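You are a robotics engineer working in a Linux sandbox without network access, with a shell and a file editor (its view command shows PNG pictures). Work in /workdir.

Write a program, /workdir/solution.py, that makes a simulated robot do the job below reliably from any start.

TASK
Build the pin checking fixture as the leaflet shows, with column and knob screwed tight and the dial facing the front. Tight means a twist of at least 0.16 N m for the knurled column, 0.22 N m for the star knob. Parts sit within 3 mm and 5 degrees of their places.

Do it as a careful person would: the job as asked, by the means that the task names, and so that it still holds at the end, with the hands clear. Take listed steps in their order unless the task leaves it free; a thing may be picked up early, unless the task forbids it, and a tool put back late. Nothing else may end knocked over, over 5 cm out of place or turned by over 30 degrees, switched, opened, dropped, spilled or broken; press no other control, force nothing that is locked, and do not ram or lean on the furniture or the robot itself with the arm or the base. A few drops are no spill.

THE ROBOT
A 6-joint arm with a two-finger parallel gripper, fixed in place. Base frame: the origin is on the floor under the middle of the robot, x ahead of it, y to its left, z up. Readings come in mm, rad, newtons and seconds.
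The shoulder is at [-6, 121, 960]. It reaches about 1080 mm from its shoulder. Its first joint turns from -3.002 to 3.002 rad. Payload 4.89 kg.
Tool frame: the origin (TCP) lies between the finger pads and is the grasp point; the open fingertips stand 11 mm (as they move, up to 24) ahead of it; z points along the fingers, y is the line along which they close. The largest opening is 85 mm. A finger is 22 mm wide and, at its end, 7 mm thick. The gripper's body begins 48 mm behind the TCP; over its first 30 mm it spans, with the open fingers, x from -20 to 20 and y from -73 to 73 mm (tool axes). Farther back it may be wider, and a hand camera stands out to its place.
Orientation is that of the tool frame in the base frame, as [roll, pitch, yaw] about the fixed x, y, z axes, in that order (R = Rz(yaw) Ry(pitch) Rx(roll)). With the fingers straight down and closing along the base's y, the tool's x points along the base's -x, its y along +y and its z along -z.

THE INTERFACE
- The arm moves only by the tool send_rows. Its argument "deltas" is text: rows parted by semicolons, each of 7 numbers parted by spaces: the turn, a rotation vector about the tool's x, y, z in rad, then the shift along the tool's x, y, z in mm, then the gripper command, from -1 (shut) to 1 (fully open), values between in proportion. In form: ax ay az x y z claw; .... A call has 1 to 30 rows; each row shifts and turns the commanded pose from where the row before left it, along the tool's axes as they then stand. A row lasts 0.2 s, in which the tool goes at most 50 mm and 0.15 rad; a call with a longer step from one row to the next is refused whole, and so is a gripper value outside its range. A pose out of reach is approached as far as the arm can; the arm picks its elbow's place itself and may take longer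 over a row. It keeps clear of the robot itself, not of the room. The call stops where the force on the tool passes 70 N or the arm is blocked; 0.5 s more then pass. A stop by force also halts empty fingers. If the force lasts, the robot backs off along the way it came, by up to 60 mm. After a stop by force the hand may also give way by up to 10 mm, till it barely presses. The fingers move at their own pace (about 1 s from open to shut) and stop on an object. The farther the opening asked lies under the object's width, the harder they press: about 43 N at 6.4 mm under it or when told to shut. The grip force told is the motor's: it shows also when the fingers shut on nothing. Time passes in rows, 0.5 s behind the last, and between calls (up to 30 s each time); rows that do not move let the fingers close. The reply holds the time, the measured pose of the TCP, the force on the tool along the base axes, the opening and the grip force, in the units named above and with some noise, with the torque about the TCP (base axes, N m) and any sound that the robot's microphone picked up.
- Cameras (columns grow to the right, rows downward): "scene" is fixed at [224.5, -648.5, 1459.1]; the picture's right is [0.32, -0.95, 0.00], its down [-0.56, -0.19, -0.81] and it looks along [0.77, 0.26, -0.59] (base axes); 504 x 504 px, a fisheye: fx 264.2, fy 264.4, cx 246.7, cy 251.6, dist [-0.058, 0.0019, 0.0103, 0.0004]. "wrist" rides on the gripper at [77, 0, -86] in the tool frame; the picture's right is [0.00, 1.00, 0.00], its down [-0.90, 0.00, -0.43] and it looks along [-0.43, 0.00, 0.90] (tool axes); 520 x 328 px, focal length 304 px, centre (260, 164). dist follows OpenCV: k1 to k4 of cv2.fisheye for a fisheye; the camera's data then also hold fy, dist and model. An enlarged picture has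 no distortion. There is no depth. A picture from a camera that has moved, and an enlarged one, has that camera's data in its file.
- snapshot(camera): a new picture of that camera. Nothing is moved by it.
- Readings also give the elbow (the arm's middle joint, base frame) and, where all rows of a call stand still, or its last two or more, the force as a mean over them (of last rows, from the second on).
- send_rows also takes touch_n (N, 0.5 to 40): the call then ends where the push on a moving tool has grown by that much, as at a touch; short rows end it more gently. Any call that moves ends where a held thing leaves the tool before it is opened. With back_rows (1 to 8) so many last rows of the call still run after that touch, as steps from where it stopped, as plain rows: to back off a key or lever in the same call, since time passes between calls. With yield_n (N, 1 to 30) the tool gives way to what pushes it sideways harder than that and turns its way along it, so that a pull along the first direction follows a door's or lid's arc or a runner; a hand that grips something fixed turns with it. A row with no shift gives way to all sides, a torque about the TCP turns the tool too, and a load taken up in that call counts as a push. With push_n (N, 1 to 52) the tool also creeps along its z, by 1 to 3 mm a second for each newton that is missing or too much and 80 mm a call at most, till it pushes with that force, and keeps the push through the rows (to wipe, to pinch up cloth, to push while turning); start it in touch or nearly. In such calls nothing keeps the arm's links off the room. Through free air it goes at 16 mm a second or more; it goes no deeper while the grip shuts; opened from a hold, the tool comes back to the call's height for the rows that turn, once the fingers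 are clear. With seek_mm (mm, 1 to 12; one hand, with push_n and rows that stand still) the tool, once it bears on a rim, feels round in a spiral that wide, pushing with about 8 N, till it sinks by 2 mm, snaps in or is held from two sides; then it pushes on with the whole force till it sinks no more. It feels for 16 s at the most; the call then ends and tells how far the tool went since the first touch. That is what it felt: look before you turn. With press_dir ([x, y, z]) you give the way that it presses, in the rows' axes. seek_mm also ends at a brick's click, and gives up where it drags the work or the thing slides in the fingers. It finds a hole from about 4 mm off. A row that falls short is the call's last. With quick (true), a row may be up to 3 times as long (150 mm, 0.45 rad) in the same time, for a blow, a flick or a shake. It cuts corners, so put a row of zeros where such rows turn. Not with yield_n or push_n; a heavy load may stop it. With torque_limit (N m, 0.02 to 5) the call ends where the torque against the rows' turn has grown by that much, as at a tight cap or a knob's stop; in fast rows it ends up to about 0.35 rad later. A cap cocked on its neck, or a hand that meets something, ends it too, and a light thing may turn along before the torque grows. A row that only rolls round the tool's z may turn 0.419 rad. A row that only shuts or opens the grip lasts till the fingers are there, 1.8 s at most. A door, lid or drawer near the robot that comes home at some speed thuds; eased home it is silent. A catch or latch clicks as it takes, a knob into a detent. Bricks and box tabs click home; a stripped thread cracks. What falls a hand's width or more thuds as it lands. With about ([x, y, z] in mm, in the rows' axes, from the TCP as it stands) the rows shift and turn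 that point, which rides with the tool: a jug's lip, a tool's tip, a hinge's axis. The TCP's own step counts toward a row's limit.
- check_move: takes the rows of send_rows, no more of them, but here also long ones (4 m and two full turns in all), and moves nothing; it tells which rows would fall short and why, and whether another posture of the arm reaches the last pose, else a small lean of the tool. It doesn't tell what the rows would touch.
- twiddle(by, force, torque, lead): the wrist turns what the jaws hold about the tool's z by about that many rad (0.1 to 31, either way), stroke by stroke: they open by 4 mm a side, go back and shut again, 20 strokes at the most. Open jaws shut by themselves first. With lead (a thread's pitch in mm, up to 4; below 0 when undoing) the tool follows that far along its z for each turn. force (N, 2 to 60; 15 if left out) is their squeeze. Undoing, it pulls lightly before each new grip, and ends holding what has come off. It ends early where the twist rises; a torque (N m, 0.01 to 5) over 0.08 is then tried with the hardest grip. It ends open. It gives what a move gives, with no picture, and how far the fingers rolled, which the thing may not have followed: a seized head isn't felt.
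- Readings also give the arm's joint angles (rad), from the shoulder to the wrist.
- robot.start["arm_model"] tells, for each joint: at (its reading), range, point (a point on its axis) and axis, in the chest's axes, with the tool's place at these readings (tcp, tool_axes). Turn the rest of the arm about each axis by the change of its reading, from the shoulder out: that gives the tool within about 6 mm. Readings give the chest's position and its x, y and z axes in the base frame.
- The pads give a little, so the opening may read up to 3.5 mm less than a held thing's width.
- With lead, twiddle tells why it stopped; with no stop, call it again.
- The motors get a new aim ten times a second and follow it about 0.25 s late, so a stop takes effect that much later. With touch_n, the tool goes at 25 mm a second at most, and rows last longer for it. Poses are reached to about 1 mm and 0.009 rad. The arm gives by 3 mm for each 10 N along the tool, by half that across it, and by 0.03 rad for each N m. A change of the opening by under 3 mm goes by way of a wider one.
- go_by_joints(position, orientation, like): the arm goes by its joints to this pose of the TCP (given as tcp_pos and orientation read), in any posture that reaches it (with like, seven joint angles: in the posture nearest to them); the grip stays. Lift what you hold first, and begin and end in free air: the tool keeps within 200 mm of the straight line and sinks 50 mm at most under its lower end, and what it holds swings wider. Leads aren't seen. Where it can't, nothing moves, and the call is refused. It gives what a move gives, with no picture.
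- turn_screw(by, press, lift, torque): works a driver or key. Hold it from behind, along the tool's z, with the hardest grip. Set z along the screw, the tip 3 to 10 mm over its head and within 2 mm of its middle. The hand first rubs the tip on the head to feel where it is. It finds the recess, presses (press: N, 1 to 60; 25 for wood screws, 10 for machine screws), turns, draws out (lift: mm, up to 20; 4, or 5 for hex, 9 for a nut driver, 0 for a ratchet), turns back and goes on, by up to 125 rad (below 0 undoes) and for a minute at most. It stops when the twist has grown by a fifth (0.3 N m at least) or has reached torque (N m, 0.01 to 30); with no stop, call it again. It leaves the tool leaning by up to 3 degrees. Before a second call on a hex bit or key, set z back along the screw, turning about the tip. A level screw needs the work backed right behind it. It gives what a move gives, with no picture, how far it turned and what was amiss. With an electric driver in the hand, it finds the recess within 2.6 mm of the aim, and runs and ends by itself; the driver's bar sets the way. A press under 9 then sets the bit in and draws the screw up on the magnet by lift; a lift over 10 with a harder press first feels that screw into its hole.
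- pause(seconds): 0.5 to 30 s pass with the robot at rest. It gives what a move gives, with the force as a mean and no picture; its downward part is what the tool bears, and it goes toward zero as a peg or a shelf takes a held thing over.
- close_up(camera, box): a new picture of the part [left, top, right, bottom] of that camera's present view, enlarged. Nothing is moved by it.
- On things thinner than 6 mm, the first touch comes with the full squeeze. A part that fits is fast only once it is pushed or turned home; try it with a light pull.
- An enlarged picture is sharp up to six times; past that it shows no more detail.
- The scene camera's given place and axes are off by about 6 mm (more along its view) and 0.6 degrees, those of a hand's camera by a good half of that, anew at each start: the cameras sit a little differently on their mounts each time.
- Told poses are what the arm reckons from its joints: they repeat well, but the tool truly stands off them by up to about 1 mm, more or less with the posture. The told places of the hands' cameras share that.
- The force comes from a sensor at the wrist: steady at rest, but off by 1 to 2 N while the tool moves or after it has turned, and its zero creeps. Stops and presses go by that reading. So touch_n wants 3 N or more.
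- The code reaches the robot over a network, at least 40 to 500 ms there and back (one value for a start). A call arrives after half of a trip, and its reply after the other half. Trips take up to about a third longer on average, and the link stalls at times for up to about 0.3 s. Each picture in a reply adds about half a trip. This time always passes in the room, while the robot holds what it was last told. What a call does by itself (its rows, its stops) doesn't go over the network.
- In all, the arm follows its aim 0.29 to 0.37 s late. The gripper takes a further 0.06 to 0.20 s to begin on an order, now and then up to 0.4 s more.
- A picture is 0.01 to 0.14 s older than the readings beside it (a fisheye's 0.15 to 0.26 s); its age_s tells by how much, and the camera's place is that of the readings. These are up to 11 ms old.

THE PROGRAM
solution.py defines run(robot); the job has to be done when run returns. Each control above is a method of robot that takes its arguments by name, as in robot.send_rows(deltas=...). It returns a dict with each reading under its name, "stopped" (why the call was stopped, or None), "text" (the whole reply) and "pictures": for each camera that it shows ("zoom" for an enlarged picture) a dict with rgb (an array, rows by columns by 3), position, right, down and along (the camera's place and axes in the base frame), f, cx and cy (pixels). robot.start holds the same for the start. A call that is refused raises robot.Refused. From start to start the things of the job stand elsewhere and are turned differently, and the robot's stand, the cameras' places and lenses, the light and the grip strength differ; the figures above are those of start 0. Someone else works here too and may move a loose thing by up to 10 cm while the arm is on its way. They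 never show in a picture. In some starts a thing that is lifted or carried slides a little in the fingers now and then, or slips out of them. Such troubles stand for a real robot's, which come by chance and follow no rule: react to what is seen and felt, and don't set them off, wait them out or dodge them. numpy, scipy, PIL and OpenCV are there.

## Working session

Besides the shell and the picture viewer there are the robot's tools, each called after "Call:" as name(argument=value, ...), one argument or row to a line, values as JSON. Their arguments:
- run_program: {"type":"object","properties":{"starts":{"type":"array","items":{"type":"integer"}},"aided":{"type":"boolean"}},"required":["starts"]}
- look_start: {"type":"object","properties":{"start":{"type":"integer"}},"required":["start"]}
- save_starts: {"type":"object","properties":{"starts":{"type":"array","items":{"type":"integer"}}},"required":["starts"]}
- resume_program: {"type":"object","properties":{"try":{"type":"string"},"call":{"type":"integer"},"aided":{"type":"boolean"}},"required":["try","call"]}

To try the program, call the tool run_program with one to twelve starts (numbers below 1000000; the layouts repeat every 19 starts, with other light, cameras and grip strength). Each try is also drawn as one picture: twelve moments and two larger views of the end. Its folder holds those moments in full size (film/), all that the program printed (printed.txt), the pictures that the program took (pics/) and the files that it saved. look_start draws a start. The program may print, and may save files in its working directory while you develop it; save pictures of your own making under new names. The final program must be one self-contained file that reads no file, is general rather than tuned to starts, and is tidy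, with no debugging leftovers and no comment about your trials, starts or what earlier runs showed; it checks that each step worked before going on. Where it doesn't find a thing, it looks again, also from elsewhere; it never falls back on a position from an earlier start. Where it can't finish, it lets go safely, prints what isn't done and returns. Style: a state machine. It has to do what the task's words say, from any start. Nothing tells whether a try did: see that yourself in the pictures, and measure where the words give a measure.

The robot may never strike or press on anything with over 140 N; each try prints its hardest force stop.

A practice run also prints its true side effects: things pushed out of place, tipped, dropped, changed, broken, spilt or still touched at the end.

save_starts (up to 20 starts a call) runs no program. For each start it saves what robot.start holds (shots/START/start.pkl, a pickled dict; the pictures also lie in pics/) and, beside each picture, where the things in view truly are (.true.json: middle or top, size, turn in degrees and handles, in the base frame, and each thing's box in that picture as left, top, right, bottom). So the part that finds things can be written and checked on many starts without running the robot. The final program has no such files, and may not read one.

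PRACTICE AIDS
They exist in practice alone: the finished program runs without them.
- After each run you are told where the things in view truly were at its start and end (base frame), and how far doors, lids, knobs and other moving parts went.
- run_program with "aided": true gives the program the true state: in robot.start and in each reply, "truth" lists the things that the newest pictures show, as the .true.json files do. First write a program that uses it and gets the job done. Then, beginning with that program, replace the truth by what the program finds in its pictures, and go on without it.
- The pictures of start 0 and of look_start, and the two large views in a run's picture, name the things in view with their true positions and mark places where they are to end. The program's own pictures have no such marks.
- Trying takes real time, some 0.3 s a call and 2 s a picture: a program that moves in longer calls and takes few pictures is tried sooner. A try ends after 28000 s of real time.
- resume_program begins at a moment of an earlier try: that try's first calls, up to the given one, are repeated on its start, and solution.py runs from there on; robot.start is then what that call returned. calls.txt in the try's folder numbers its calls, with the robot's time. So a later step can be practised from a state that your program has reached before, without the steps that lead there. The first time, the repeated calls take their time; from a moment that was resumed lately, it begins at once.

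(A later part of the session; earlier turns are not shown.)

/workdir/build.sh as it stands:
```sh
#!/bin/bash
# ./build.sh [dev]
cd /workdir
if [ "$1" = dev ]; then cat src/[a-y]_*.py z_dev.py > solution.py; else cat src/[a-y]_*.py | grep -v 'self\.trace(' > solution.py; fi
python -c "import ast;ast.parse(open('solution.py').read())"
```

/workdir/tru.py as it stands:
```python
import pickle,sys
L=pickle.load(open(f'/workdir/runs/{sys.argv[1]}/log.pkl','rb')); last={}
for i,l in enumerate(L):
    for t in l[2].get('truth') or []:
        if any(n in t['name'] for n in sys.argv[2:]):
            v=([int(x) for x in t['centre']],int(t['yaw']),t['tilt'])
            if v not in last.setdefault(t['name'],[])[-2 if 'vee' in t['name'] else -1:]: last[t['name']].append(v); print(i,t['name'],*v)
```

View /workdir/runs/031_start90/film.png

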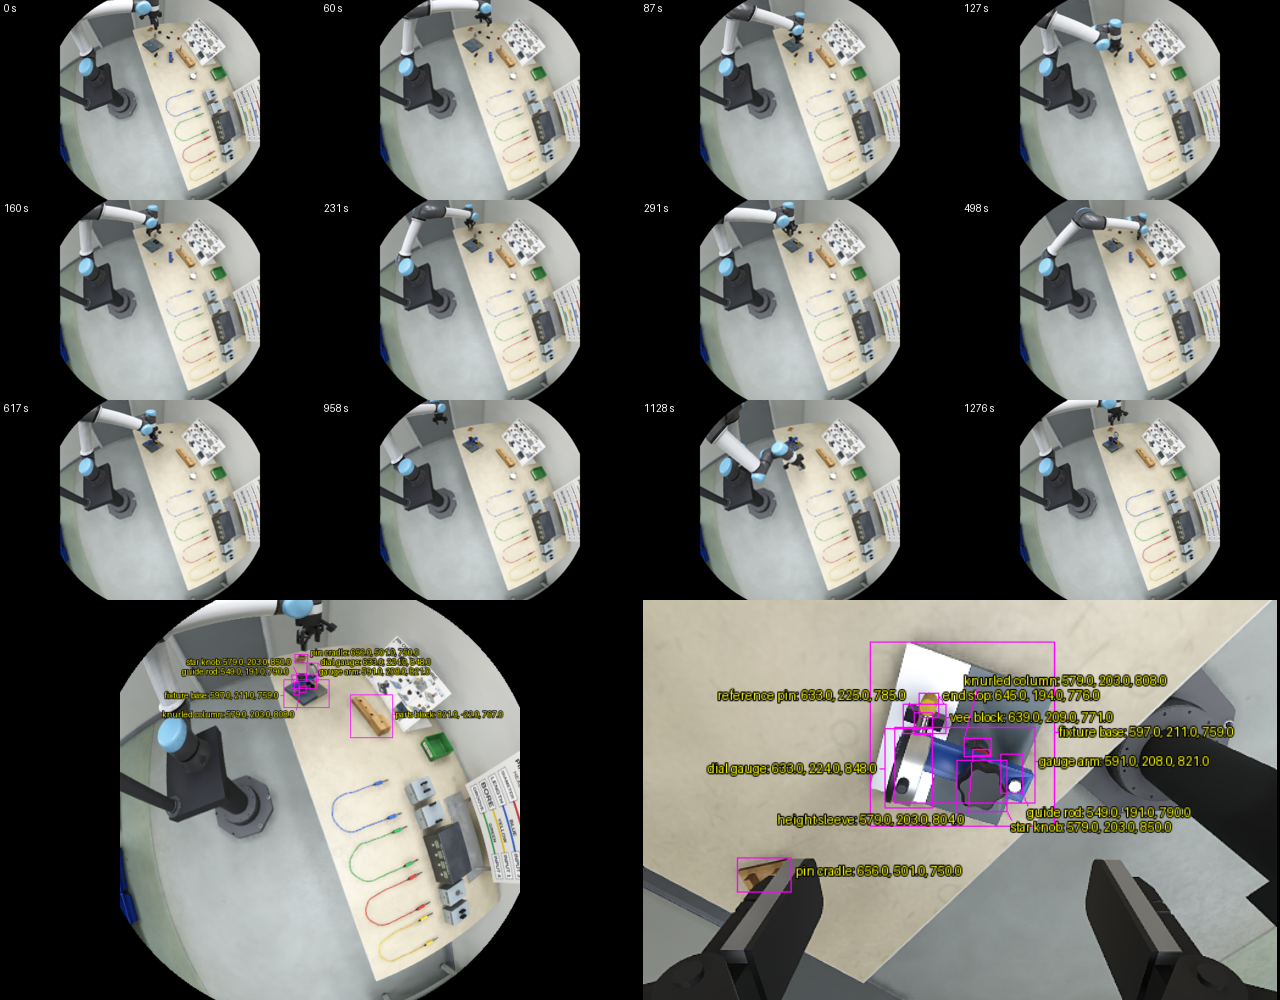

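```bash
cd /workdir; ls runs/031_start90 runs/031_start90/film; ls runs/031_start90/pics | wc -l
```

```text
runs/031_start90:
calls.txt
film
film.png
pics
printed.txt
solution.py

runs/031_start90/film:
00_0s.png
01_60s.png
02_87s.png
03_127s.png
04_160s.png
05_231s.png
06_291s.png
07_498s.png
08_617s.png
09_958s.png
10_1128s.png
11_1276s.png
412
```

```bash
cd /workdir; cp solution.py final_031.py; ./build.sh dev
```

```text
(no output)
```

Call:
run_program(
  starts=[77,78,79,80,81,82,83,84,85,86,87,90],
  aided=true,
)

```text
start 77: the program ran to its end; ended at 1067 s after 447 calls; force stops 0; side effects: none; picture: runs/032_start77/film.png
truly, at the start (base frame, mm): fixture base middle [725.0, 133.0, 759.0], turned -164.0 degrees; guide rod middle [722.0, -21.0, 788.0], turned -67.0 degrees; gauge arm middle [589.0, -165.0, 747.0], turned -115.0 degrees; brass bush middle [518.0, 34.0, 751.0], turned -5.0 degrees; dial gauge middle [581.0, 8.0, 750.0], turned -8.0 degrees; knurled column middle [688.0, 300.0, 783.0], turned 56.0 degrees; star knob middle [773.0, 394.0, 752.0], turned 69.0 degrees; blue plug middle [675.0, -327.0, 747.0], turned -90.0 degrees; parts block middle [754.0, -94.0, 767.0], turned -67.0 degrees; blue lead middle [536.0, -395.0, 743.0]; diameter gauge head middle [805.0, -415.0, 788.0], turned -90.0 degrees; blue plug middle [675.0, -463.0, 747.0], turned -90.0 degrees; green plug middle [675.0, -518.0, 747.0], turned -90.0 degrees; length gauge head middle [805.0, -515.0, 788.0], turned -90.0 degrees
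truly, at the end (base frame, mm): fixture base middle [725.0, 133.0, 759.0], turned -164.0 degrees; vee block middle [699.0, 165.0, 771.0], turned -164.0 degrees; vee block middle [731.0, 174.0, 771.0], turned -164.0 degrees; reference pin middle [714.0, 170.0, 785.0], turned 106.0 degrees; end stop middle [746.0, 179.0, 776.0], turned 134.0 degrees; guide rod middle [739.0, 83.0, 790.0], turned 75.0 degrees; gauge arm middle [727.0, 127.0, 821.0], turned -164.0 degrees; thick washer middle [730.0, 114.0, 833.0], turned 76.0 degrees; brass bush middle [715.0, 170.0, 826.0], turned -153.0 degrees; dial gauge middle [715.0, 170.0, 848.0], turned -164.0 degrees; knurled column middle [730.0, 114.0, 808.0], turned -109.0 degrees; star knob middle [730.0, 114.0, 850.0], turned -67.0 degrees; leaflet middle [975.0, 103.0, 873.0], turned -97.0 degrees; parts block middle [754.0, -94.0, 767.0], turned -67.0 degrees

start 78: the program ran to its end; ended at 1124 s after 464 calls; force stops 0; side effects: none; picture: runs/032_start78/film.png
truly, at the start (base frame, mm): fixture base middle [831.0, 247.0, 759.0], turned -5.0 degrees; vee block middle [687.0, 332.0, 753.0], turned -173.0 degrees; vee block middle [832.0, 422.0, 753.0], turned 158.0 degrees; reference pin middle [569.0, 625.0, 763.0], turned -8.0 degrees; end stop middle [609.0, 235.0, 764.0], turned -89.0 degrees; guide rod middle [815.0, 93.0, 788.0], turned -67.0 degrees; height sleeve middle [752.0, 415.0, 750.0], turned 24.0 degrees; gauge arm middle [712.0, 181.0, 747.0], turned 9.0 degrees; thick washer middle [899.0, 530.0, 744.0], turned -124.0 degrees; brass bush middle [690.0, 28.0, 751.0], turned 62.0 degrees; dial gauge middle [587.0, -22.0, 750.0], turned -13.0 degrees; knurled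 column middle [698.0, 461.0, 783.0], turned -49.0 degrees; star knob middle [739.0, 556.0, 752.0], turned -82.0 degrees; blue lead middle [636.0, -295.0, 743.0]
truly, at the end (base frame, mm): fixture base middle [831.0, 248.0, 759.0], turned -4.0 degrees; vee block middle [845.0, 209.0, 771.0], turned 176.0 degrees; vee block middle [811.0, 211.0, 771.0], turned -4.0 degrees; reference pin middle [829.0, 210.0, 785.0], turned 86.0 degrees; end stop middle [796.0, 212.0, 776.0], turned -96.0 degrees; guide rod middle [835.0, 299.0, 790.0], turned -50.0 degrees; height sleeve middle [833.0, 268.0, 804.0], turned 110.0 degrees; gauge arm middle [832.0, 254.0, 821.0], turned -5.0 degrees; thick washer middle [833.0, 268.0, 833.0], turned -127.0 degrees; brass bush middle [828.0, 209.0, 826.0], turned 58.0 degrees; dial gauge middle [828.0, 210.0, 848.0], turned -4.0 degrees; knurled column middle [833.0, 267.0, 808.0], turned -54.0 degrees; star knob middle [833.0, 267.0, 850.0], turned -32.0 degrees; leaflet middle [1086.0, 264.0, 873.0], turned -90.0 degrees; parts block middle [847.0, 19.0, 767.0], turned -67.0 degrees

start 79: the program ran to its end; ended at 1801 s after 727 calls; force stops 0; side effects: none; picture: runs/032_start79/film.png
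truly, at the start (base frame, mm): fixture base middle [566.0, 22.0, 759.0], turned 30.0 degrees; vee block middle [702.0, 440.0, 753.0], turned 53.0 degrees; vee block middle [531.0, 463.0, 753.0], turned 93.0 degrees; end stop middle [754.0, 280.0, 764.0], turned 42.0 degrees; guide rod middle [723.0, 88.0, 788.0], turned -91.0 degrees; gauge arm middle [884.0, -51.0, 747.0], turned -171.0 degrees; dial gauge middle [629.0, 280.0, 750.0], turned 33.0 degrees; knurled column middle [663.0, 494.0, 783.0], turned 32.0 degrees; star knob middle [660.0, 576.0, 752.0], turned -54.0 degrees; parts block middle [721.0, 8.0, 767.0], turned -91.0 degrees; blue plug middle [675.0, -227.0, 747.0], turned -90.0 degrees; leaflet middle [933.0, 259.0, 873.0], turned -97.0 degrees; blue lead middle [536.0, -295.0, 743.0]
truly, at the end (base frame, mm): fixture base middle [566.0, 22.0, 759.0], turned 30.0 degrees; vee block middle [571.0, -20.0, 771.0], turned 30.0 degrees; vee block middle [600.0, -3.0, 771.0], turned -150.0 degrees; reference pin middle [585.0, -11.0, 785.0], turned 120.0 degrees; end stop middle [557.0, -28.0, 776.0], turned 75.0 degrees; gauge arm middle [563.0, 27.0, 821.0], turned 31.0 degrees; thick washer middle [556.0, 39.0, 833.0], turned 177.0 degrees; brass bush middle [585.0, -11.0, 826.0], turned 151.0 degrees; dial gauge middle [585.0, -11.0, 848.0], turned 30.0 degrees; star knob middle [556.0, 39.0, 850.0], turned -52.0 degrees; parts block middle [721.0, 8.0, 767.0], turned -91.0 degrees; blue lead middle [536.0, -295.0, 743.0]

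start 80: the program ran to its end; ended at 1111 s after 469 calls; force stops 0; side effects: none; picture: runs/032_start80/film.png
truly, at the start (base frame, mm): fixture base middle [481.0, 290.0, 759.0], turned 56.0 degrees; vee block middle [525.0, 526.0, 753.0], turned -36.0 degrees; vee block middle [480.0, 468.0, 753.0], turned -71.0 degrees; reference pin middle [502.0, 603.0, 763.0], turned -19.0 degrees; end stop middle [493.0, -94.0, 764.0], turned -127.0 degrees; guide rod middle [550.0, 28.0, 788.0], turned -87.0 degrees; height sleeve middle [663.0, 240.0, 750.0], turned -117.0 degrees; gauge arm middle [647.0, 149.0, 747.0], turned 146.0 degrees; brass bush middle [748.0, 164.0, 751.0], turned -105.0 degrees; dial gauge middle [713.0, -11.0, 750.0], turned 1.0 degrees; knurled column middle [553.0, 474.0, 783.0], turned 99.0 degrees; star knob middle [726.0, 440.0, 752.0], turned 52.0 degrees; parts block middle [554.0, -52.0, 767.0], turned -87.0 degrees; blue plug middle [625.0, -227.0, 747.0], turned -90.0 degrees; blue lead middle [486.0, -295.0, 743.0]
truly, at the end (base frame, mm): fixture base middle [481.0, 290.0, 759.0], turned 56.0 degrees; vee block middle [522.0, 284.0, 771.0], turned -123.0 degrees; vee block middle [503.0, 255.0, 771.0], turned -123.0 degrees; reference pin middle [512.0, 269.0, 785.0], turned -33.0 degrees; end stop middle [494.0, 242.0, 776.0], turned -67.0 degrees; guide rod middle [437.0, 319.0, 790.0], turned 103.0 degrees; height sleeve middle [464.0, 301.0, 804.0], turned 123.0 degrees; gauge arm middle [475.0, 294.0, 821.0], turned 57.0 degrees; thick washer middle [464.0, 301.0, 833.0], turned -144.0 degrees; brass bush middle [512.0, 269.0, 826.0], turned -170.0 degrees; dial gauge middle [512.0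, 269.0, 848.0], turned 56.0 degrees; knurled column middle [464.0, 301.0, 808.0], turned 157.0 degrees; star knob middle [464.0, 301.0, 850.0], turned 154.0 degrees; parts block middle [554.0, -52.0, 767.0], turned -87.0 degrees; pin cradle middle [503.0, 603.0, 750.0], turned -109.0 degrees

start 81: the program ran to its end; ended at 1136 s after 455 calls; force stops 0; side effects: none; picture: runs/032_start81/film.png
truly, at the start (base frame, mm): fixture base middle [751.0, 122.0, 759.0], turned -105.0 degrees; vee block middle [952.0, 310.0, 753.0], turned 139.0 degrees; vee block middle [577.0, 343.0, 753.0], turned -173.0 degrees; reference pin middle [596.0, 454.0, 763.0], turned 1.0 degrees; guide rod middle [777.0, -94.0, 788.0], turned -88.0 degrees; height sleeve middle [599.0, 240.0, 750.0], turned -168.0 degrees; gauge arm middle [573.0, -180.0, 747.0], turned 157.0 degrees; thick washer middle [624.0, 23.0, 744.0], turned 139.0 degrees; brass bush middle [843.0, -145.0, 751.0], turned 167.0 degrees; dial gauge middle [528.0, -37.0, 750.0], turned -136.0 degrees; knurled column middle [678.0, 357.0, 783.0], turned 111.0 degrees; star knob middle [715.0, 425.0, 752.0], turned -165.0 degrees; parts block middle [780.0, -174.0, 767.0], turned -88.0 degrees; blue plug middle [725.0, -377.0, 747.0], turned -90.0 degrees; blue lead middle [586.0, -445.0, 743.0]; blue plug middle [725.0, -513.0, 747.0], turned -90.0 degrees
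truly, at the end (base frame, mm): fixture base middle [751.0, 122.0, 759.0], turned -105.0 degrees; vee block middle [710.0, 115.0, 771.0], turned 75.0 degrees; vee block middle [719.0, 148.0, 771.0], turned 75.0 degrees; reference pin middle [714.0, 131.0, 785.0], turned 165.0 degrees; end stop middle [722.0, 163.0, 776.0], turned 14.0 degrees; guide rod middle [801.0, 109.0, 790.0], turned 29.0 degrees; height sleeve middle [770.0, 117.0, 804.0], turned -139.0 degrees; gauge arm middle [757.0, 121.0, 821.0], turned -105.0 degrees; thick washer middle [770.0, 117.0, 833.0], turned 153.0 degrees; brass bush middle [714.0, 132.0, 826.0], turned 105.0 degrees; dial gauge middle [714.0, 132.0, 848.0], turned -104.0 degrees; knurled column middle [770.0, 117.0, 808.0], turned 8.0 degrees; star knob middle [770.0, 117.0, 850.0], turned 169.0 degrees; leaflet middle [994.0, 13.0, 873.0], turned -94.0 degrees; parts block middle [780.0, -174.0, 767.0], turned -88.0 degrees

start 82: the program ran to its end; ended at 1239 s after 477 calls; force stops 0; side effects: none; picture: runs/032_start82/film.png
truly, at the start (base frame, mm): fixture base middle [594.0, 110.0, 759.0], turned -90.0 degrees; vee block middle [485.0, 22.0, 753.0], turned -86.0 degrees; vee block middle [468.0, 77.0, 753.0], turned 19.0 degrees; reference pin middle [524.0, 377.0, 763.0], turned -18.0 degrees; end stop middle [561.0, 209.0, 764.0], turned -26.0 degrees; guide rod middle [641.0, -58.0, 788.0], turned -93.0 degrees; height sleeve middle [755.0, 117.0, 750.0], turned -156.0 degrees; gauge arm middle [434.0, -77.0, 747.0], turned -157.0 degrees; brass bush middle [633.0, -292.0, 751.0], turned 110.0 degrees; dial gauge middle [723.0, -84.0, 750.0], turned 1.0 degrees; knurled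 column middle [739.0, 191.0, 783.0], turned 142.0 degrees; star knob middle [724.0, 279.0, 752.0], turned 87.0 degrees; parts block middle [636.0, -138.0, 767.0], turned -93.0 degrees; blue plug middle [625.0, -377.0, 747.0], turned -90.0 degrees; blue lead middle [486.0, -445.0, 743.0]
truly, at the end (base frame, mm): fixture base middle [594.0, 110.0, 759.0], turned -90.0 degrees; vee block middle [556.0, 94.0, 771.0], turned -90.0 degrees; vee block middle [556.0, 127.0, 771.0], turned 90.0 degrees; reference pin middle [556.0, 109.0, 785.0], turned 0.0 degrees; end stop middle [556.0, 143.0, 776.0], turned -119.0 degrees; guide rod middle [646.0, 110.0, 790.0], turned -160.0 degrees; height sleeve middle [614.0, 110.0, 804.0], turned -125.0 degrees; gauge arm middle [600.0, 110.0, 821.0], turned -90.0 degrees; thick washer middle [614.0, 110.0, 833.0], turned -114.0 degrees; brass bush middle [556.0, 111.0, 826.0], turned 109.0 degrees; dial gauge middle [556.0, 110.0, 848.0], turned -90.0 degrees; knurled column middle [614.0, 110.0, 808.0], turned 51.0 degrees; star knob middle [614.0, 110.0, 850.0], turned 65.0 degrees; leaflet middle [892.0, 15.0, 873.0], turned -91.0 degrees; parts block middle [636.0, -138.0, 767.0], turned -93.0 degrees; pin cradle middle [524.0, 377.0, 750.0], turned -108.0 degrees

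start 83: the program ran to its end; ended at 1519 s after 534 calls; force stops 0; side effects: none; picture: runs/032_start83/film.png
truly, at the start (base frame, mm): fixture base middle [765.0, 202.0, 759.0], turned 110.0 degrees; vee block middle [654.0, 434.0, 753.0], turned 41.0 degrees; vee block middle [852.0, 482.0, 753.0], turned 96.0 degrees; reference pin middle [572.0, 449.0, 763.0], turned 28.0 degrees; end stop middle [556.0, 54.0, 764.0], turned -179.0 degrees; guide rod middle [791.0, 7.0, 788.0], turned -102.0 degrees; height sleeve middle [684.0, 518.0, 750.0], turned 75.0 degrees; gauge arm middle [632.0, -82.0, 747.0], turned -81.0 degrees; thick washer middle [509.0, 550.0, 744.0], turned 180.0 degrees; brass bush middle [597.0, 41.0, 751.0], turned 165.0 degrees; dial gauge middle [832.0, -97.0, 750.0], turned 165.0 degrees; knurled column middle [624.0, 275.0, 783.0], turned 72.0 degrees; star knob middle [689.0, 340.0, 752.0], turned 102.0 degrees; parts block middle [775.0, -71.0, 767.0], turned -102.0 degrees; blue lead middle [586.0, -395.0, 743.0]; blue plug middle [725.0, -327.0, 747.0], turned -90.0 degrees
truly, at the end (base frame, mm): fixture base middle [765.0, 202.0, 759.0], turned 110.0 degrees; vee block middle [807.0, 199.0, 771.0], turned 110.0 degrees; vee block middle [795.0, 231.0, 771.0], turned 110.0 degrees; reference pin middle [801.0, 215.0, 785.0], turned -160.0 degrees; end stop middle [812.0, 184.0, 776.0], turned -74.0 degrees; guide rod middle [716.0, 184.0, 790.0], turned 21.0 degrees; height sleeve middle [746.0, 195.0, 804.0], turned -41.0 degrees; gauge arm middle [759.0, 200.0, 821.0], turned 109.0 degrees; thick washer middle [746.0, 195.0, 833.0], turned 170.0 degrees; dial gauge middle [800.0, 214.0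, 848.0], turned 110.0 degrees; knurled column middle [746.0, 195.0, 808.0], turned -179.0 degrees; star knob middle [746.0, 195.0, 850.0], turned 87.0 degrees; leaflet middle [1032.0, 128.0, 873.0], turned -97.0 degrees; parts block middle [775.0, -71.0, 767.0], turned -102.0 degrees

start 84: the program ran to its end; ended at 1468 s after 563 calls; force stops 0; side effects: none; picture: runs/032_start84/film.png
truly, at the start (base frame, mm): fixture base middle [454.0, 459.0, 759.0], turned 24.0 degrees; vee block middle [423.0, 280.0, 753.0], turned -111.0 degrees; vee block middle [604.0, 496.0, 753.0], turned -17.0 degrees; end stop middle [338.0, 124.0, 764.0], turned 119.0 degrees; guide rod middle [464.0, 75.0, 788.0], turned -72.0 degrees; gauge arm middle [638.0, 111.0, 747.0], turned 7.0 degrees; thick washer middle [704.0, 523.0, 744.0], turned -43.0 degrees; brass bush middle [701.0, 207.0, 751.0], turned 162.0 degrees; dial gauge middle [523.0, 252.0, 750.0], turned 134.0 degrees; knurled column middle [587.0, 396.0, 783.0], turned 115.0 degrees; star knob middle [692.0, 588.0, 752.0], turned 144.0 degrees; leaflet middle [871.0, 372.0, 873.0], turned -98.0 degrees; pin cradle middle [402.0, 611.0, 750.0], turned -79.0 degrees; parts block middle [489.0, -1.0, 767.0], turned -72.0 degrees
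truly, at the end (base frame, mm): fixture base middle [454.0, 459.0, 759.0], turned 24.0 degrees; vee block middle [485.0, 431.0, 771.0], turned -156.0 degrees; vee block middle [454.0, 417.0, 771.0], turned 24.0 degrees; reference pin middle [470.0, 424.0, 785.0], turned -66.0 degrees; end stop middle [440.0, 411.0, 776.0], turned 146.0 degrees; guide rod middle [433.0, 506.0, 790.0], turned 94.0 degrees; height sleeve middle [446.0, 477.0, 804.0], turned -80.0 degrees; gauge arm middle [452.0, 465.0, 821.0], turned 24.0 degrees; thick washer middle [446.0, 477.0, 833.0], turned -19.0 degrees; brass bush middle [470.0, 424.0, 826.0], turned -172.0 degrees; dial gauge middle [470.0, 424.0, 848.0], turned 24.0 degrees; knurled column middle [446.0, 477.0, 808.0], turned 142.0 degrees; star knob middle [446.0, 477.0, 850.0], turned -119.0 degrees; pin cradle middle [402.0, 611.0, 750.0], turned -79.0 degrees; leaflet middle [871.0, 372.0, 873.0], turned -98.0 degrees

start 85: the program ran to its end; ended at 1201 s after 443 calls; force stops 0; side effects: none; picture: runs/032_start85/film.png
truly, at the start (base frame, mm): fixture base middle [544.0, 210.0, 759.0], turned -90.0 degrees; vee block middle [556.0, 566.0, 753.0], turned -5.0 degrees; vee block middle [586.0, 368.0, 753.0], turned -143.0 degrees; reference pin middle [426.0, 495.0, 763.0], turned -21.0 degrees; end stop middle [323.0, 72.0, 764.0], turned 158.0 degrees; guide rod middle [625.0, 12.0, 788.0], turned -92.0 degrees; height sleeve middle [665.0, 321.0, 750.0], turned 24.0 degrees; gauge arm middle [375.0, 150.0, 747.0], turned 111.0 degrees; thick washer middle [631.0, 90.0, 744.0], turned -61.0 degrees; dial gauge middle [477.0, 19.0, 750.0], turned -156.0 degrees; knurled column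 middle [701.0, 373.0, 783.0], turned 116.0 degrees; star knob middle [682.0, 506.0, 752.0], turned -46.0 degrees; pin cradle middle [426.0, 495.0, 750.0], turned -111.0 degrees
truly, at the end (base frame, mm): fixture base middle [544.0, 210.0, 759.0], turned -90.0 degrees; vee block middle [506.0, 227.0, 771.0], turned -90.0 degrees; vee block middle [506.0, 193.0, 771.0], turned 90.0 degrees; reference pin middle [506.0, 210.0, 785.0], turned 180.0 degrees; end stop middle [506.0, 243.0, 776.0], turned -60.0 degrees; guide rod middle [596.0, 210.0, 790.0], turned -58.0 degrees; height sleeve middle [564.0, 210.0, 804.0], turned -61.0 degrees; gauge arm middle [550.0, 210.0, 821.0], turned -90.0 degrees; thick washer middle [564.0, 210.0, 833.0], turned -30.0 degrees; brass bush middle [506.0, 210.0, 826.0], turned 166.0 degrees; dial gauge middle [506.0, 210.0, 848.0], turned -90.0 degrees; knurled column middle [564.0, 210.0, 808.0], turned 29.0 degrees; star knob middle [564.0, 210.0, 850.0], turned -57.0 degrees; leaflet middle [879.0, 190.0, 873.0], turned -83.0 degrees; parts block middle [622.0, -68.0, 767.0], turned -92.0 degrees

start 86: the program ran to its end; ended at 1177 s after 492 calls; force stops 0; side effects: none; picture: runs/032_start86/film.png
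truly, at the start (base frame, mm): fixture base middle [674.0, 278.0, 759.0], turned 160.0 degrees; vee block middle [714.0, 434.0, 753.0], turned -79.0 degrees; reference pin middle [627.0, 518.0, 763.0], turned -3.0 degrees; guide rod middle [834.0, -29.0, 788.0], turned -81.0 degrees; height sleeve middle [643.0, 155.0, 750.0], turned 9.0 degrees; gauge arm middle [626.0, -34.0, 747.0], turned -125.0 degrees; thick washer middle [757.0, 478.0, 744.0], turned -26.0 degrees; dial gauge middle [706.0, 80.0, 750.0], turned -91.0 degrees; knurled column middle [883.0, 337.0, 783.0], turned 123.0 degrees
truly, at the end (base frame, mm): fixture base middle [674.0, 278.0, 759.0], turned 160.0 degrees; vee block middle [703.0, 308.0, 771.0], turned -20.0 degrees; reference pin middle [687.0, 314.0, 785.0], turned 70.0 degrees; end stop middle [717.0, 303.0, 776.0], turned -176.0 degrees; guide rod middle [656.0, 229.0, 790.0], turned -79.0 degrees; height sleeve middle [667.0, 260.0, 804.0], turned -8.0 degrees; gauge arm middle [671.0, 272.0, 821.0], turned 160.0 degrees; thick washer middle [667.0, 259.0, 833.0], turned 68.0 degrees; brass bush middle [687.0, 313.0, 826.0], turned -65.0 degrees; dial gauge middle [687.0, 313.0, 848.0], turned 160.0 degrees; knurled column middle [667.0, 259.0, 808.0], turned -4.0 degrees; star knob middle [667.0, 259.0, 850.0], turned 72.0 degrees; pin cradle middle [628.0, 518.0, 750.0], turned -92.0 degrees

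start 87: the program ran to its end; ended at 1160 s after 486 calls; force stops 0; side effects: none; picture: runs/032_start87/film.png
truly, at the start (base frame, mm): fixture base middle [641.0, 129.0, 759.0], turned -87.0 degrees; vee block middle [811.0, 270.0, 753.0], turned -147.0 degrees; vee block middle [772.0, 513.0, 753.0], turned -30.0 degrees; reference pin middle [576.0, 503.0, 763.0], turned -7.0 degrees; end stop middle [839.0, 158.0, 764.0], turned 93.0 degrees; guide rod middle [874.0, 50.0, 788.0], turned -95.0 degrees; height sleeve middle [739.0, 444.0, 750.0], turned 71.0 degrees; gauge arm middle [736.0, -129.0, 747.0], turned -168.0 degrees; thick washer middle [576.0, 242.0, 744.0], turned 79.0 degrees; brass bush middle [626.0, -96.0, 751.0], turned 66.0 degrees; dial gauge middle [836.0, -221.0, 750.0], turned -137.0 degrees; knurled column middle [808.0, 324.0, 783.0], turned -134.0 degrees; star knob middle [678.0, 409.0, 752.0], turned -93.0 degrees
truly, at the end (base frame, mm): fixture base middle [641.0, 129.0, 759.0], turned -87.0 degrees; vee block middle [604.0, 111.0, 771.0], turned 93.0 degrees; vee block middle [602.0, 144.0, 771.0], turned -87.0 degrees; reference pin middle [603.0, 126.0, 785.0], turned -177.0 degrees; end stop middle [601.0, 160.0, 776.0], turned 99.0 degrees; guide rod middle [693.0, 132.0, 790.0], turned -59.0 degrees; height sleeve middle [661.0, 130.0, 804.0], turned -46.0 degrees; gauge arm middle [648.0, 130.0, 821.0], turned -87.0 degrees; thick washer middle [661.0, 131.0, 833.0], turned 21.0 degrees; brass bush middle [603.0, 127.0, 826.0], turned 71.0 degrees; dial gauge middle [603.0, 127.0, 848.0], turned -87.0 degrees; knurled column middle [661.0, 131.0, 808.0], turned 147.0 degrees;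 star knob middle [661.0, 131.0, 850.0], turned -112.0 degrees; parts block middle [867.0, -29.0, 767.0], turned -95.0 degrees

start 90: the program ran to its end; ended at 1359 s after 595 calls; force stops 0; side effects: none; picture: runs/032_start90/film.png
truly, at the start (base frame, mm): fixture base middle [597.0, 211.0, 759.0], turned 112.0 degrees; vee block middle [583.0, 72.0, 753.0], turned 125.0 degrees; vee block middle [780.0, 276.0, 753.0], turned 36.0 degrees; end stop middle [543.0, -23.0, 764.0], turned -98.0 degrees; guide rod middle [810.0, 57.0, 788.0], turned -82.0 degrees; height sleeve middle [881.0, 240.0, 750.0], turned -87.0 degrees; gauge arm middle [698.0, 16.0, 747.0], turned -21.0 degrees; brass bush middle [695.0, -29.0, 765.0], turned 145.0 degrees; dial gauge middle [817.0, -210.0, 750.0], turned 117.0 degrees; knurled column middle [661.0, 341.0, 783.0], turned -72.0 degrees; star knob middle [729.0, 390.0, 752.0], turned 67.0 degrees; parts block middle [821.0, -22.0, 767.0], turned -82.0 degrees; pin cradle middle [655.0, 502.0, 750.0], turned -126.0 degrees
truly, at the end (base frame, mm): fixture base middle [597.0, 210.0, 759.0], turned 112.0 degrees; vee block middle [639.0, 209.0, 771.0], turned 112.0 degrees; reference pin middle [632.0, 225.0, 785.0], turned -158.0 degrees; end stop middle [645.0, 194.0, 776.0], turned -47.0 degrees; guide rod middle [549.0, 191.0, 790.0], turned -25.0 degrees; height sleeve middle [578.0, 203.0, 804.0], turned -25.0 degrees; gauge arm middle [591.0, 208.0, 821.0], turned 110.0 degrees; thick washer middle [578.0, 203.0, 833.0], turned -147.0 degrees; dial gauge middle [633.0, 223.0, 848.0], turned 112.0 degrees; knurled column middle [579.0, 203.0, 808.0], turned 38.0 degrees;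 star knob middle [579.0, 203.0, 850.0], turned -95.0 degrees; parts block middle [821.0, -22.0, 767.0], turned -82.0 degrees; pin cradle middle [656.0, 501.0, 750.0], turned -126.0 degrees
```

```bash
cd /workdir; python ev.py $(ls runs | grep ^032); for r in runs/032*; do echo "== $r"; grep -v -E "^(>>|   )" $r/trace.txt | grep -v "is built" | cut -c1-130 | tr '\n' '|'; grep WRONG $r/trace.txt; echo; done
```

```text
032_start77 ok    | The fixture is built.
032_start78 ok    | The fixture is built.
032_start79 ok    | The fixture is built.
032_start80 ok    | The fixture is built.
032_start81 ok    | The fixture is built.
032_start82 ok    | The fixture is built.
032_start83 ok    | The fixture is built.
032_start84 ok    | The fixture is built.
032_start85 ok    | The fixture is built.
032_start86 ok    | The fixture is built.
032_start87 ok    | The fixture is built.
032_start90 ok   arm d0.6 t0 y2 | The fixture is built.
== runs/032_start77
knurled column: twisted with 0.35 N m|star knob: twisted with 0.29 N m|
== runs/032_start78
knurled column: twisted with 0.35 N m|star knob: twisted with 0.31 N m|
== runs/032_start79
right vee block, carry: the arm did not get there (stopped in row 9: the held thing left the tool; the commanded pose is now the m|right vee block, examine: it is not where it was seen|right vee block, set_down: the arm did not get there (stopped in row 30: the held thing left the tool; the commanded pose is now t|right vee block, set_down: the arm did not get there (stopped in row 9: the held thing left the tool; the commanded pose is now th|right vee block, examine: it is not where it was seen|knurled column: twisted with 0.38 N m|star knob, carry: the arm did not get there (stopped in row 8: the held thing left the tool; the commanded pose is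 now the measure|star knob: twisted with 0.28 N m|
== runs/032_start80
knurled column: twisted with 0.34 N m|star knob: twisted with 0.29 N m|
== runs/032_start81
knurled column: twisted with 0.38 N m|height sleeve, grip: the fingers shut to 0 mm, not to 24 mm|star knob: twisted with 0.30 N m|
== runs/032_start82
knurled column: twisted with 0.39 N m|height sleeve, carry: the arm did not get there (stopped in row 11: the held thing left the tool; the commanded pose is now the me|star knob: twisted with 0.32 N m|
== runs/032_start83
knurled column: twisted with 0.37 N m|star knob: twisted with 0.29 N m|dial gauge, seat: it meets nothing where its seat should be|dial gauge: it sits 0.8 mm and 59.5 degrees off its place|   WRONG dial gauge [ 818.86 -134.66  750.  ] [832.0, -97.0, 750.0]

== runs/032_start84
left vee block, carry: it has slipped out of the fingers|left vee block, carry: it has slipped out of the fingers|right vee block: it sits 2.5 mm and 4.7 degrees off its place|knurled column: twisted with 0.35 N m|star knob: twisted with 0.27 N m|
== runs/032_start85
knurled column: twisted with 0.36 N m|star knob: twisted with 0.29 N m|
== runs/032_start86
knurled column: twisted with 0.34 N m|star knob: twisted with 0.30 N m|dial gauge: it sits 2.6 mm and 5.0 degrees off its place|
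== runs/032_start87
knurled column: twisted with 0.36 N m|star knob, grip: the fingers shut to 0 mm, not to 36 mm|star knob: twisted with 0.29 N m|
== runs/032_start90
left vee block: it sits 4.8 mm and 0.7 degrees off its place|reference pin: it sits 3.2 mm and 5.9 degrees off its place|knurled column: twisted with 0.49 N m|star knob: twisted with 0.31 N m|
```

```bash
cd /workdir; f() { awk "/$2/{p=1} p" runs/$1/trace.txt | head -$3 | cut -c1-175; }; echo 90; f 032_start90 ">> carry left vee" 14;  f 032_start90 ">> carry reference" 16; echo 83; f 032_start83 ">> carry dial" 40
```

```text
90
>> carry left vee block call 43 t=76
   base s=0.98 seen=0.69 [598.11 210.57 739.99 111.66]
   load s=0.75 seen=0.55 [ 0.4   0.12  0.1  -0.1   0.04  0.02]
   load s=0.98 seen=0.53 [-1.4  -0.02  1.31 -0.04 -3.64 -0.02]
   base s=0.97 seen=0.56 [597.88 210.19 740.03 111.7 ]
>> seat left vee block call 48 t=82
   hover off [ 0.4  -0.27  9.41 -0.2   0.08 -0.23] F [ 0.   -0.64 -1.34] w 12.1  
   touch off [ 0.2   0.23  4.01 -0.14  0.23 -0.24] F [0.2 0.1 0.4] w 12.1 stopped in row 11: touch 
   touch off [-0.7   0.33  4.11 -0.2   0.08 -0.23] F [ 0.1 -0.1  0.6] w 12.1 stopped in row 7: touch 
   touch off [-0.7  -0.27  4.31 -0.14  0.23 -0.24] F [-0.2  0.6  0.7] w 12.1 stopped in row 6: touch 
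   touch off [-1.1  -0.37  4.11 -0.12  0.18 -0.24] F [0.1 0.6 0.9] w 12.1 stopped in row 5: touch 
   hemmed in True
>> release left vee block call 64 t=106
>> verify left vee block call 68 t=113
>> carry reference pin call 201 t=346
   base s=0.97 seen=0.81 [597.99 210.21 739.81 111.7 ]
   load s=0.90 seen=0.70 [-0.07 -0.1  -0.07  0.01 -0.04  0.12]
   load s=0.90 seen=0.70 [ 0.04 -0.09 -0.26  0.01  0.08  0.13]
   base s=0.94 seen=0.66 [597.88 210.31 739.71 111.58]
>> seat reference pin call 206 t=354
   hover off [-0.25  0.12  6.    0.07 -0.18  0.12] F [ 0.9 -4.  -3. ] w 12.1  
   touch off [-0.55 -0.48  2.9   0.07 -0.18  0.12] F [-0.2  0.5  0.1] w 12.1 stopped in row 9: touch 
   load s=0.92 seen=0.70 [-0.09 -0.07 -0.07  0.   -0.07  0.1 ]
   load s=0.92 seen=0.70 [ 0.03 -0.07 -0.28  0.   -0.02  0.09]
>> release reference pin call 210 t=359
>> verify reference pin call 214 t=367
   base s=0.82 seen=1.00 [597.87 210.49 739.83 111.66]
   verify s=0.79 seen=1.00 [-0.36 -2.33  2.18 -0.32 -2.21 -5.48] reference pin misfit 2.3 mm 2.2 up 5.9 deg
reference pin: it sits 3.2 mm and 5.9 degrees off its place
   IN-HAND error (tool frame) [0.12 2.92 6.68] tilt 6.0
83
>> carry dial gauge call 438 t=1263
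   base s=0.91 seen=1.00 [765.35 202.42 740.19 109.27]
   load s=0.84 seen=0.90 [-0.35  0.09 -0.08  0.02 -0.13 -0.  ]
   load s=0.85 seen=0.89 [-0.09  0.09 -0.46  0.05 -1.03 -0.01]
   base s=0.87 seen=1.00 [765.33 202.24 740.16 109.38]
>> seat dial gauge call 444 t=1277
   hover off [-0.47 -0.03 49.22 -0.48  0.03  0.16] F [ 5.1 -3.5 -5.1] w 55.1  
   touch off [ 0.13 -0.13 -4.18 -0.52 -0.06  0.16] F [-0.2 -0.6  2.3] w 55.1  
dial gauge, seat: it meets nothing where its seat should be
>> recover dial gauge call 449 t=1300
>> set_down dial gauge call 450 t=1305
   load s=0.81 seen=0.90 [-0.24  0.1  -0.03 -0.02  0.03  0.02]
   load s=0.80 seen=0.90 [-0.1   0.1  -0.2  -0.   -0.16  0.02]
   set down off [-0.6  -1.5  -0.25  0.16  0.16 -0.12] F [ 0.1 -0.4  0.2] w 55.1 stopped in row 15: touch 
>> choose dial gauge call 459 t=1333
>> locate dial gauge call 459 t=1333
>> prepare dial gauge call 461 t=1339
   plan dial gauge FIT w 56 open 72 lean pick 60 tips [ -2.7  -1.5 -10. ] goal [ -0. -38. 129.   0.  -0.  60.]
>> aim dial gauge call 461 t=1339
   aim s=0.55 seen=1.00 [ 1.45  0.2  -1.67  0.   -0.    0.  ]
>> examine dial gauge call 465 t=1349
   examine 0.93 [ 585. -216.  750.] tilt 90 TRUE d=0.2 tilt 90
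>> choose dial gauge call 472 t=1372
>> prepare dial gauge call 472 t=1372
   plan dial gauge FIT w 56 open 72 lean pick 45 tips [-2.2  1.  -8.2] goal [ -0. -38. 129.   0.  -0.  60.]
>> aim dial gauge call 472 t=1372
   aim s=0.90 seen=1.00 [ 0.27 -0.35 -0.45  0.    0.    0.03]
>> grip dial gauge call 476 t=1386
   grip off [ 0.08  0.11  0.25  0.24  0.08 -0.01] F [-0.17  0.15 -0.05] w 55.1  
   load s=0.91 seen=0.91 [-0.1   0.09 -0.06 -0.02 -0.04  0.01]
>> lift dial gauge call 481 t=1398
>> carry dial gauge call 482 t=1402
   base s=0.89 seen=0.96 [765.41 202.51 740.17 109.65]
   load s=0.99 seen=0.91 [-0.08  0.09 -0.01 -0.02 -0.    0.04]
   load s=0.99 seen=0.91 [-0.04  0.09 -0.06 -0.02 -0.08  0.04]
   base s=0.92 seen=0.85 [765.14 202.41 740.16 109.44]
>> seat dial gauge call 488 t=1413
   hover off [ 0.22 -0.24 48.66 -0.01  0.08 -0.17] F [ 0.84 -1.85 -0.5 ] w 55.1  
   touch off [ 0.32 -0.14 -0.94 -0.11  0.13 -0.29] F [ 0.  -0.1  0.8] w 55.1 stopped in row 6: touch 
   load s=0.98 seen=0.78 [-0.09  0.1  -0.   -0.03 -0.02  0.06]
```

```bash
cd /workdir; f() { awk "/$2/{p=1} p" runs/$1/trace.txt | head -$3 | cut -c1-150; }; echo 84; f 032_start84 ">> prepare left vee" 75 | grep -v ">> choose"; echo 86;  f 032_start86 ">> carry dial" 20
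```

```text
84
>> prepare left vee block call 33 t=80
   plan left vee block FIT w 12 open 28 lean pick 0 tips [ 0. -0. 11.] goal [-17. -38.  18.   0.   0.   0.]
>> aim left vee block call 33 t=80
   aim s=0.98 seen=1.00 [-0.12  0.42  0.17 -0.   -0.    1.25]
>> grip left vee block call 37 t=88
   grip off [-0.08 -0.37  0.83  0.25  0.02  0.18] F [-0.04  0.29  0.44] w 11.9  
   load s=0.93 seen=0.55 [-0.74  0.15  0.15  0.    0.04  0.  ]
>> lift left vee block call 42 t=99
>> carry left vee block call 43 t=102
   base s=0.98 seen=0.74 [455.71 458.81 740.    23.89]
left vee block, carry: it has slipped out of the fingers
>> recover left vee block call 46 t=112
>> hunt left vee block call 49 t=120
>> examine left vee block call 55 t=131
   examine 0.81 [488. 377. 758.] tilt 91 TRUE d=0.4 tilt 90
>> inspect left vee block call 61 t=151
   base s=0.91 seen=1.00 [454.88 458.62 739.94  23.86]
>> prepare left vee block call 68 t=184
   plan left vee block MOVE w 12 open 28 lean pick 1 tips [ -0.  -10.5  16.5] goal [667. -90. 758. -69.  69. -69.]
>> aim left vee block call 68 t=184
   aim s=0.92 seen=1.00 [ 0.01 -0.02 -0.46  0.   -0.    0.41]
>> grip left vee block call 72 t=192
   grip off [-0.57  0.85  0.07 -0.32  0.01  0.25] F [-0.54 -0.78 -0.74] w 11.9  
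   load s=0.92 seen=0.64 [-0.79 -0.05  0.14  0.27 -0.18 -0.03]
>> lift left vee block call 77 t=202
>> set_down left vee block call 78 t=206
   load s=0.77 seen=0.64 [-0.31 -0.07  0.09  0.32 -0.18 -0.02]
   load s=0.95 seen=0.63 [-0.56 -0.08  0.57  0.37 -1.63 -0.03]
   set down off [-0.09 -0.44 -0.39 -0.28 -0.28  0.  ] F [ 0.1 -0.5  0.3] w 11.9 stopped in row 14: touch 
>> locate left vee block call 86 t=227
>> prepare left vee block call 88 t=229
   plan left vee block MOVE w 12 open 28 lean pick 45 tips [ 0.   3.9 12.6] goal [785.  45. 740.   0.   0. -45.]
>> aim left vee block call 88 t=229
   aim s=0.78 seen=1.00 [-0.64 -0.33 -0.56 -0.   -0.    2.06]
>> grip left vee block call 92 t=238
   grip off [ 0.37  0.15 -0.67  0.14  0.49 -0.14] F [ 0.39 -0.08 -0.1 ] w 11.9  
   load s=0.94 seen=0.77 [-0.22  0.06  0.    0.03  0.15 -0.02]
>> lift left vee block call 97 t=249
>> set_down left vee block call 98 t=252
   load s=0.67 seen=0.78 [-0.02  0.1   0.01 -0.01 -0.01  0.05]
   load s=0.95 seen=0.77 [-0.11  0.08  3.72 -0.01 -1.19  0.04]
   set down off [ 0.15  0.44  0.38  0.19  0.12 -0.11] F [-0.5 -0.5  0.9] w 11.9 stopped in row 14: touch 
>> locate left vee block call 106 t=274
>> prepare left vee block call 108 t=278
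   plan left vee block FIT w 12 open 28 lean pick 0 tips [ 0.  0. 11.] goal [-17. -38.  18.   0.   0.   0.]
>> aim left vee block call 108 t=278
   aim s=0.90 seen=1.00 [-0.74  0.1   0.07 -0.   -0.    0.4 ]
>> grip left vee block call 112 t=285
   grip off [-0.02  0.37  0.33  0.15  0.14 -0.14] F [ 0.47 -0.09 -0.47] w 11.9  
   load s=0.91 seen=0.57 [-0.92  0.2   0.13  0.03  0.03 -0.08]
>> lift left vee block call 117 t=296
>> carry left vee block call 118 t=299
   base s=0.88 seen=0.86 [455.41 459.09 739.92  23.92]
left vee block, carry: it has slipped out of the fingers
>> recover left vee block call 121 t=308
>> hunt left vee block call 124 t=316
>> examine left vee block call 130 t=331
   examine 0.61 [455. 417. 771.] tilt 0 TRUE d=1.3 tilt 0
>> inspect right vee block call 136 t=351
   base s=0.92 seen=0.98 [454.9  458.5  739.84  23.82]
   inspect s=0.96 seen=0.85 [-0.22 -0.03 -0.37 -0.01 -0.02  0.09] left vee block
>> locate right vee block call 143 t=383
>> prepare right vee block call 145 t=388
   plan right vee block FIT w 12 open 28 lean pick 0 tips [ 0. -0. 11.] goal [ 17. -38.  18.   0.   0.   0.]
>> aim right vee block call 145 t=388
   aim s=0.91 seen=1.00 [-0.39  0.45 -0.06  0.   -0.   -0.55]
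>> grip right vee block call 149 t=396
86
>> carry dial gauge call 438 t=1076
   base s=0.93 seen=0.92 [673.65 278.63 739.98 160.02]
   load s=0.82 seen=0.91 [ 0.17  0.04 -0.03 -0.12  0.01  0.17]
   load s=0.83 seen=0.91 [ 0.12  0.04  0.2  -0.11  1.64  0.16]
   base s=0.92 seen=0.81 [673.79 278.64 739.91 159.98]
>> seat dial gauge call 444 t=1087
   hover off [ 0.36 -0.59 48.59  0.15  0.17 -0.02] F [ 3.45  4.65 -1.15] w 54.8  
   touch off [-0.54 -0.49 18.59  0.2   0.44 -0.14] F [-2.5  1.2 -2.7] w 54.8 stopped in row 11: touch 
   touch off [-1.54 -0.29 -0.71  0.08  0.27 -0.06] F [-0.4 -0.2  1. ] w 54.8 stopped in row 30: touch 
   load s=0.93 seen=0.78 [ 0.16  0.02 -0.02  0.04 -0.02 -0.05]
   load s=0.93 seen=0.78 [ 0.1   0.02 -0.03  0.04 -0.4  -0.06]
>> release dial gauge call 452 t=1110
>> verify dial gauge call 456 t=1117
   base s=0.85 seen=1.00 [673.65 277.95 739.84 160.02]
   verify s=0.79 seen=0.96 [-0.2  -0.08 -0.67  0.32 -4.91  0.65] dial gauge misfit 2.5 mm 0.5 up 5.0 deg
dial gauge: it sits 2.6 mm and 5.0 degrees off its place
   IN-HAND error (tool frame) [0.68 1.51 0.06] tilt 4.6
>> choose dial gauge call 462 t=1124
>> prepare dial gauge call 462 t=1124
   plan dial gauge FIT w 56 open 72 lean pick 5 tips [  0.   -7.5 -12. ] goal [ -0. -38. 129.   0.   0.   0.]
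```

```bash
cd /workdir; f() { awk "/$2/{p=1} p" runs/$1/trace.txt | head -$3 | cut -c1-150; }; echo 90; f 032_start90 ">> verify left vee" 95 | grep -v -E ">> (choose|lift|locate|release)|base s=|load s="; python tru.py 032_start90 "reference pin" | tail -8;  python tru.py 032_start86 "dial gauge" | tail -6
```

```text
90
>> verify left vee block call 68 t=113
   verify s=0.78 seen=1.00 [ 0.25 -0.17  4.78  0.08 -0.71  0.15] left vee block misfit 0.2 mm 4.8 up 0.7 deg
left vee block: it sits 4.8 mm and 0.7 degrees off its place
   IN-HAND error (tool frame) [-1.89  0.36 -0.45] tilt 0.9
>> prepare left vee block call 76 t=122
   plan left vee block FIT w 12 open 28 lean pick 1 tips [ 0. -0. 11.] goal [-17. -38.  18.   0.   0.   0.]
>> aim left vee block call 76 t=122
   aim s=0.64 seen=1.00 [-0.2  -0.25  0.11  0.    0.    0.32]
>> examine left vee block call 80 t=130
   examine 0.78 [638. 208. 774.] tilt 10 TRUE d=0.4 tilt 11
>> prepare left vee block call 86 t=143
   plan left vee block FIT w 12 open 28 lean pick 10 tips [ 0.  0. 11.] goal [ -17.  -38.   18.    0.   -0. -180.]
>> aim left vee block call 86 t=143
   aim s=0.93 seen=1.00 [-0.02 -0.33  0.01 -0.    0.    0.47]
>> grip left vee block call 90 t=171
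   grip off [-0.   -0.43 -0.14 -0.12  0.21 -0.02] F [ 0.07 -0.07 -0.12] w 12.1  
>> carry left vee block call 96 t=183
>> seat left vee block call 101 t=188
   hover off [-0.22  0.56  9.69 -0.29 -0.06 -0.05] F [ 0.  -0.6 -1. ] w 12.1  
   touch off [ 0.78  0.36  2.59 -0.14  0.18 -0.06] F [ 1.   0.1 -0.9] w 12.1 stopped in row 12: touch 
>> verify left vee block call 109 t=201
   verify s=0.96 seen=0.87 [ 0.28 -0.16 -0.06  0.33 -0.79 -0.44] left vee block misfit 0.2 mm 0.1 up 1.0 deg
   IN-HAND error (tool frame) [0.49 0.4  2.67] tilt 0.9
>> prepare right vee block call 117 t=210
   plan right vee block FIT w 12 open 28 lean pick 0 tips [ 0. -0. 11.] goal [ 17. -38.  18.   0.   0.   0.]
>> aim right vee block call 117 t=210
   aim s=0.97 seen=1.00 [-0.31 -0.24  0.48  0.   -0.   -0.44]
>> grip right vee block call 121 t=215
   grip off [-0.63  0.04 -0.18 -0.24 -0.06  0.1 ] F [-0.32 -0.29  0.04] w 12.1  
>> carry right vee block call 127 t=227
>> seat right vee block call 132 t=235
   hover off [-0.13  1.    9.28 -0.34  0.59 -0.21] F [-0.8  2.1  0.4] w 12.1  
   touch off [ 0.37  0.2   3.58 -0.44  0.55 -0.2 ] F [0.2 0.1 0.4] w 12.1 stopped in row 11: touch 
   touch off [-0.53  0.2   3.48 -0.71  0.44 -0.12] F [ 0.4 -0.8  0.3] w 12.1 stopped in row 6: touch 
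   touch off [-0.93 -0.    3.68 -0.6   0.49 -0.13] F [-0.4 -0.3  1.1] w 12.1 stopped in row 5: touch 
   touch off [ 0.87 -0.3   3.38 -0.1   0.81 -0.01] F [-0.6  0.4  0.8] w 12.1 stopped in row 6: touch 
   hemmed in True
>> verify right vee block call 152 t=266
   verify s=0.77 seen=0.88 [-0.52 -1.55  0.85  1.35  0.65  0.19] right vee block misfit 1.9 mm 0.9 up 1.5 deg
   IN-HAND error (tool frame) [-1.4  -0.22  2.37] tilt 1.2
>> prepare end stop call 160 t=276
   plan end stop FIT w 15 open 31 lean pick 0 tips [ 0.  0. 35.] goal [-33. -38.  12.   0.   0. -60.]
>> aim end stop call 160 t=276
   aim s=0.99 seen=1.00 [-0.39 -0.09  0.25  0.    0.    0.92]
>> grip end stop call 164 t=283
   grip off [0.64 0.57 0.49 0.36 0.1  0.16] F [ 0.11 -0.7   0.41] w 14.8  
>> carry end stop call 170 t=295
>> seat end stop call 175 t=302
   hover off [ 0.3  -0.57 15.86  0.14  0.05 -0.02] F [-0.5  1.3  0.1] w 14.8  
   touch off [ 0.    0.23 -0.34  0.14  0.05 -0.02] F [-0.3 -0.1 -0.2] w 14.8 stopped in row 25: touch 
>> verify end stop call 183 t=318
   verify s=1.00 seen=0.89 [-0.05 -0.19  0.06 -0.03  0.11 -1.33] end stop misfit 0.2 mm 0.1 up 0.1 deg
   IN-HAND error (tool frame) [ 0.24 -0.42 -0.26] tilt 0.3
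>> prepare reference pin call 191 t=326
   plan reference pin FIT w 12 open 28 lean pick 0 tips [5. 0. 0.] goal [   0.  -38.   51. -127.   -0.  127.]
>> aim reference pin call 191 t=326
   aim s=0.89 seen=1.00 [-0.35 -0.39  0.48  0.   -0.   -0.08]
264 reference pin [632, 226, 879] -158 90
266 reference pin [632, 224, 810] -158 90
269 reference pin [632, 224, 797] -158 90
270 reference pin [632, 225, 797] -158 90
271 reference pin [632, 225, 788] -158 90
273 reference pin [633, 225, 786] -158 90
304 reference pin [633, 225, 785] -158 90
476 reference pin [632, 225, 785] -158 90
451 dial gauge [686, 314, 849] 160 2
453 dial gauge [687, 313, 848] 160 0
470 dial gauge [687, 314, 848] 160 0
472 dial gauge [686, 313, 849] 160 1
473 dial gauge [687, 313, 849] 160 1
474 dial gauge [687, 313, 848] 160 0
```

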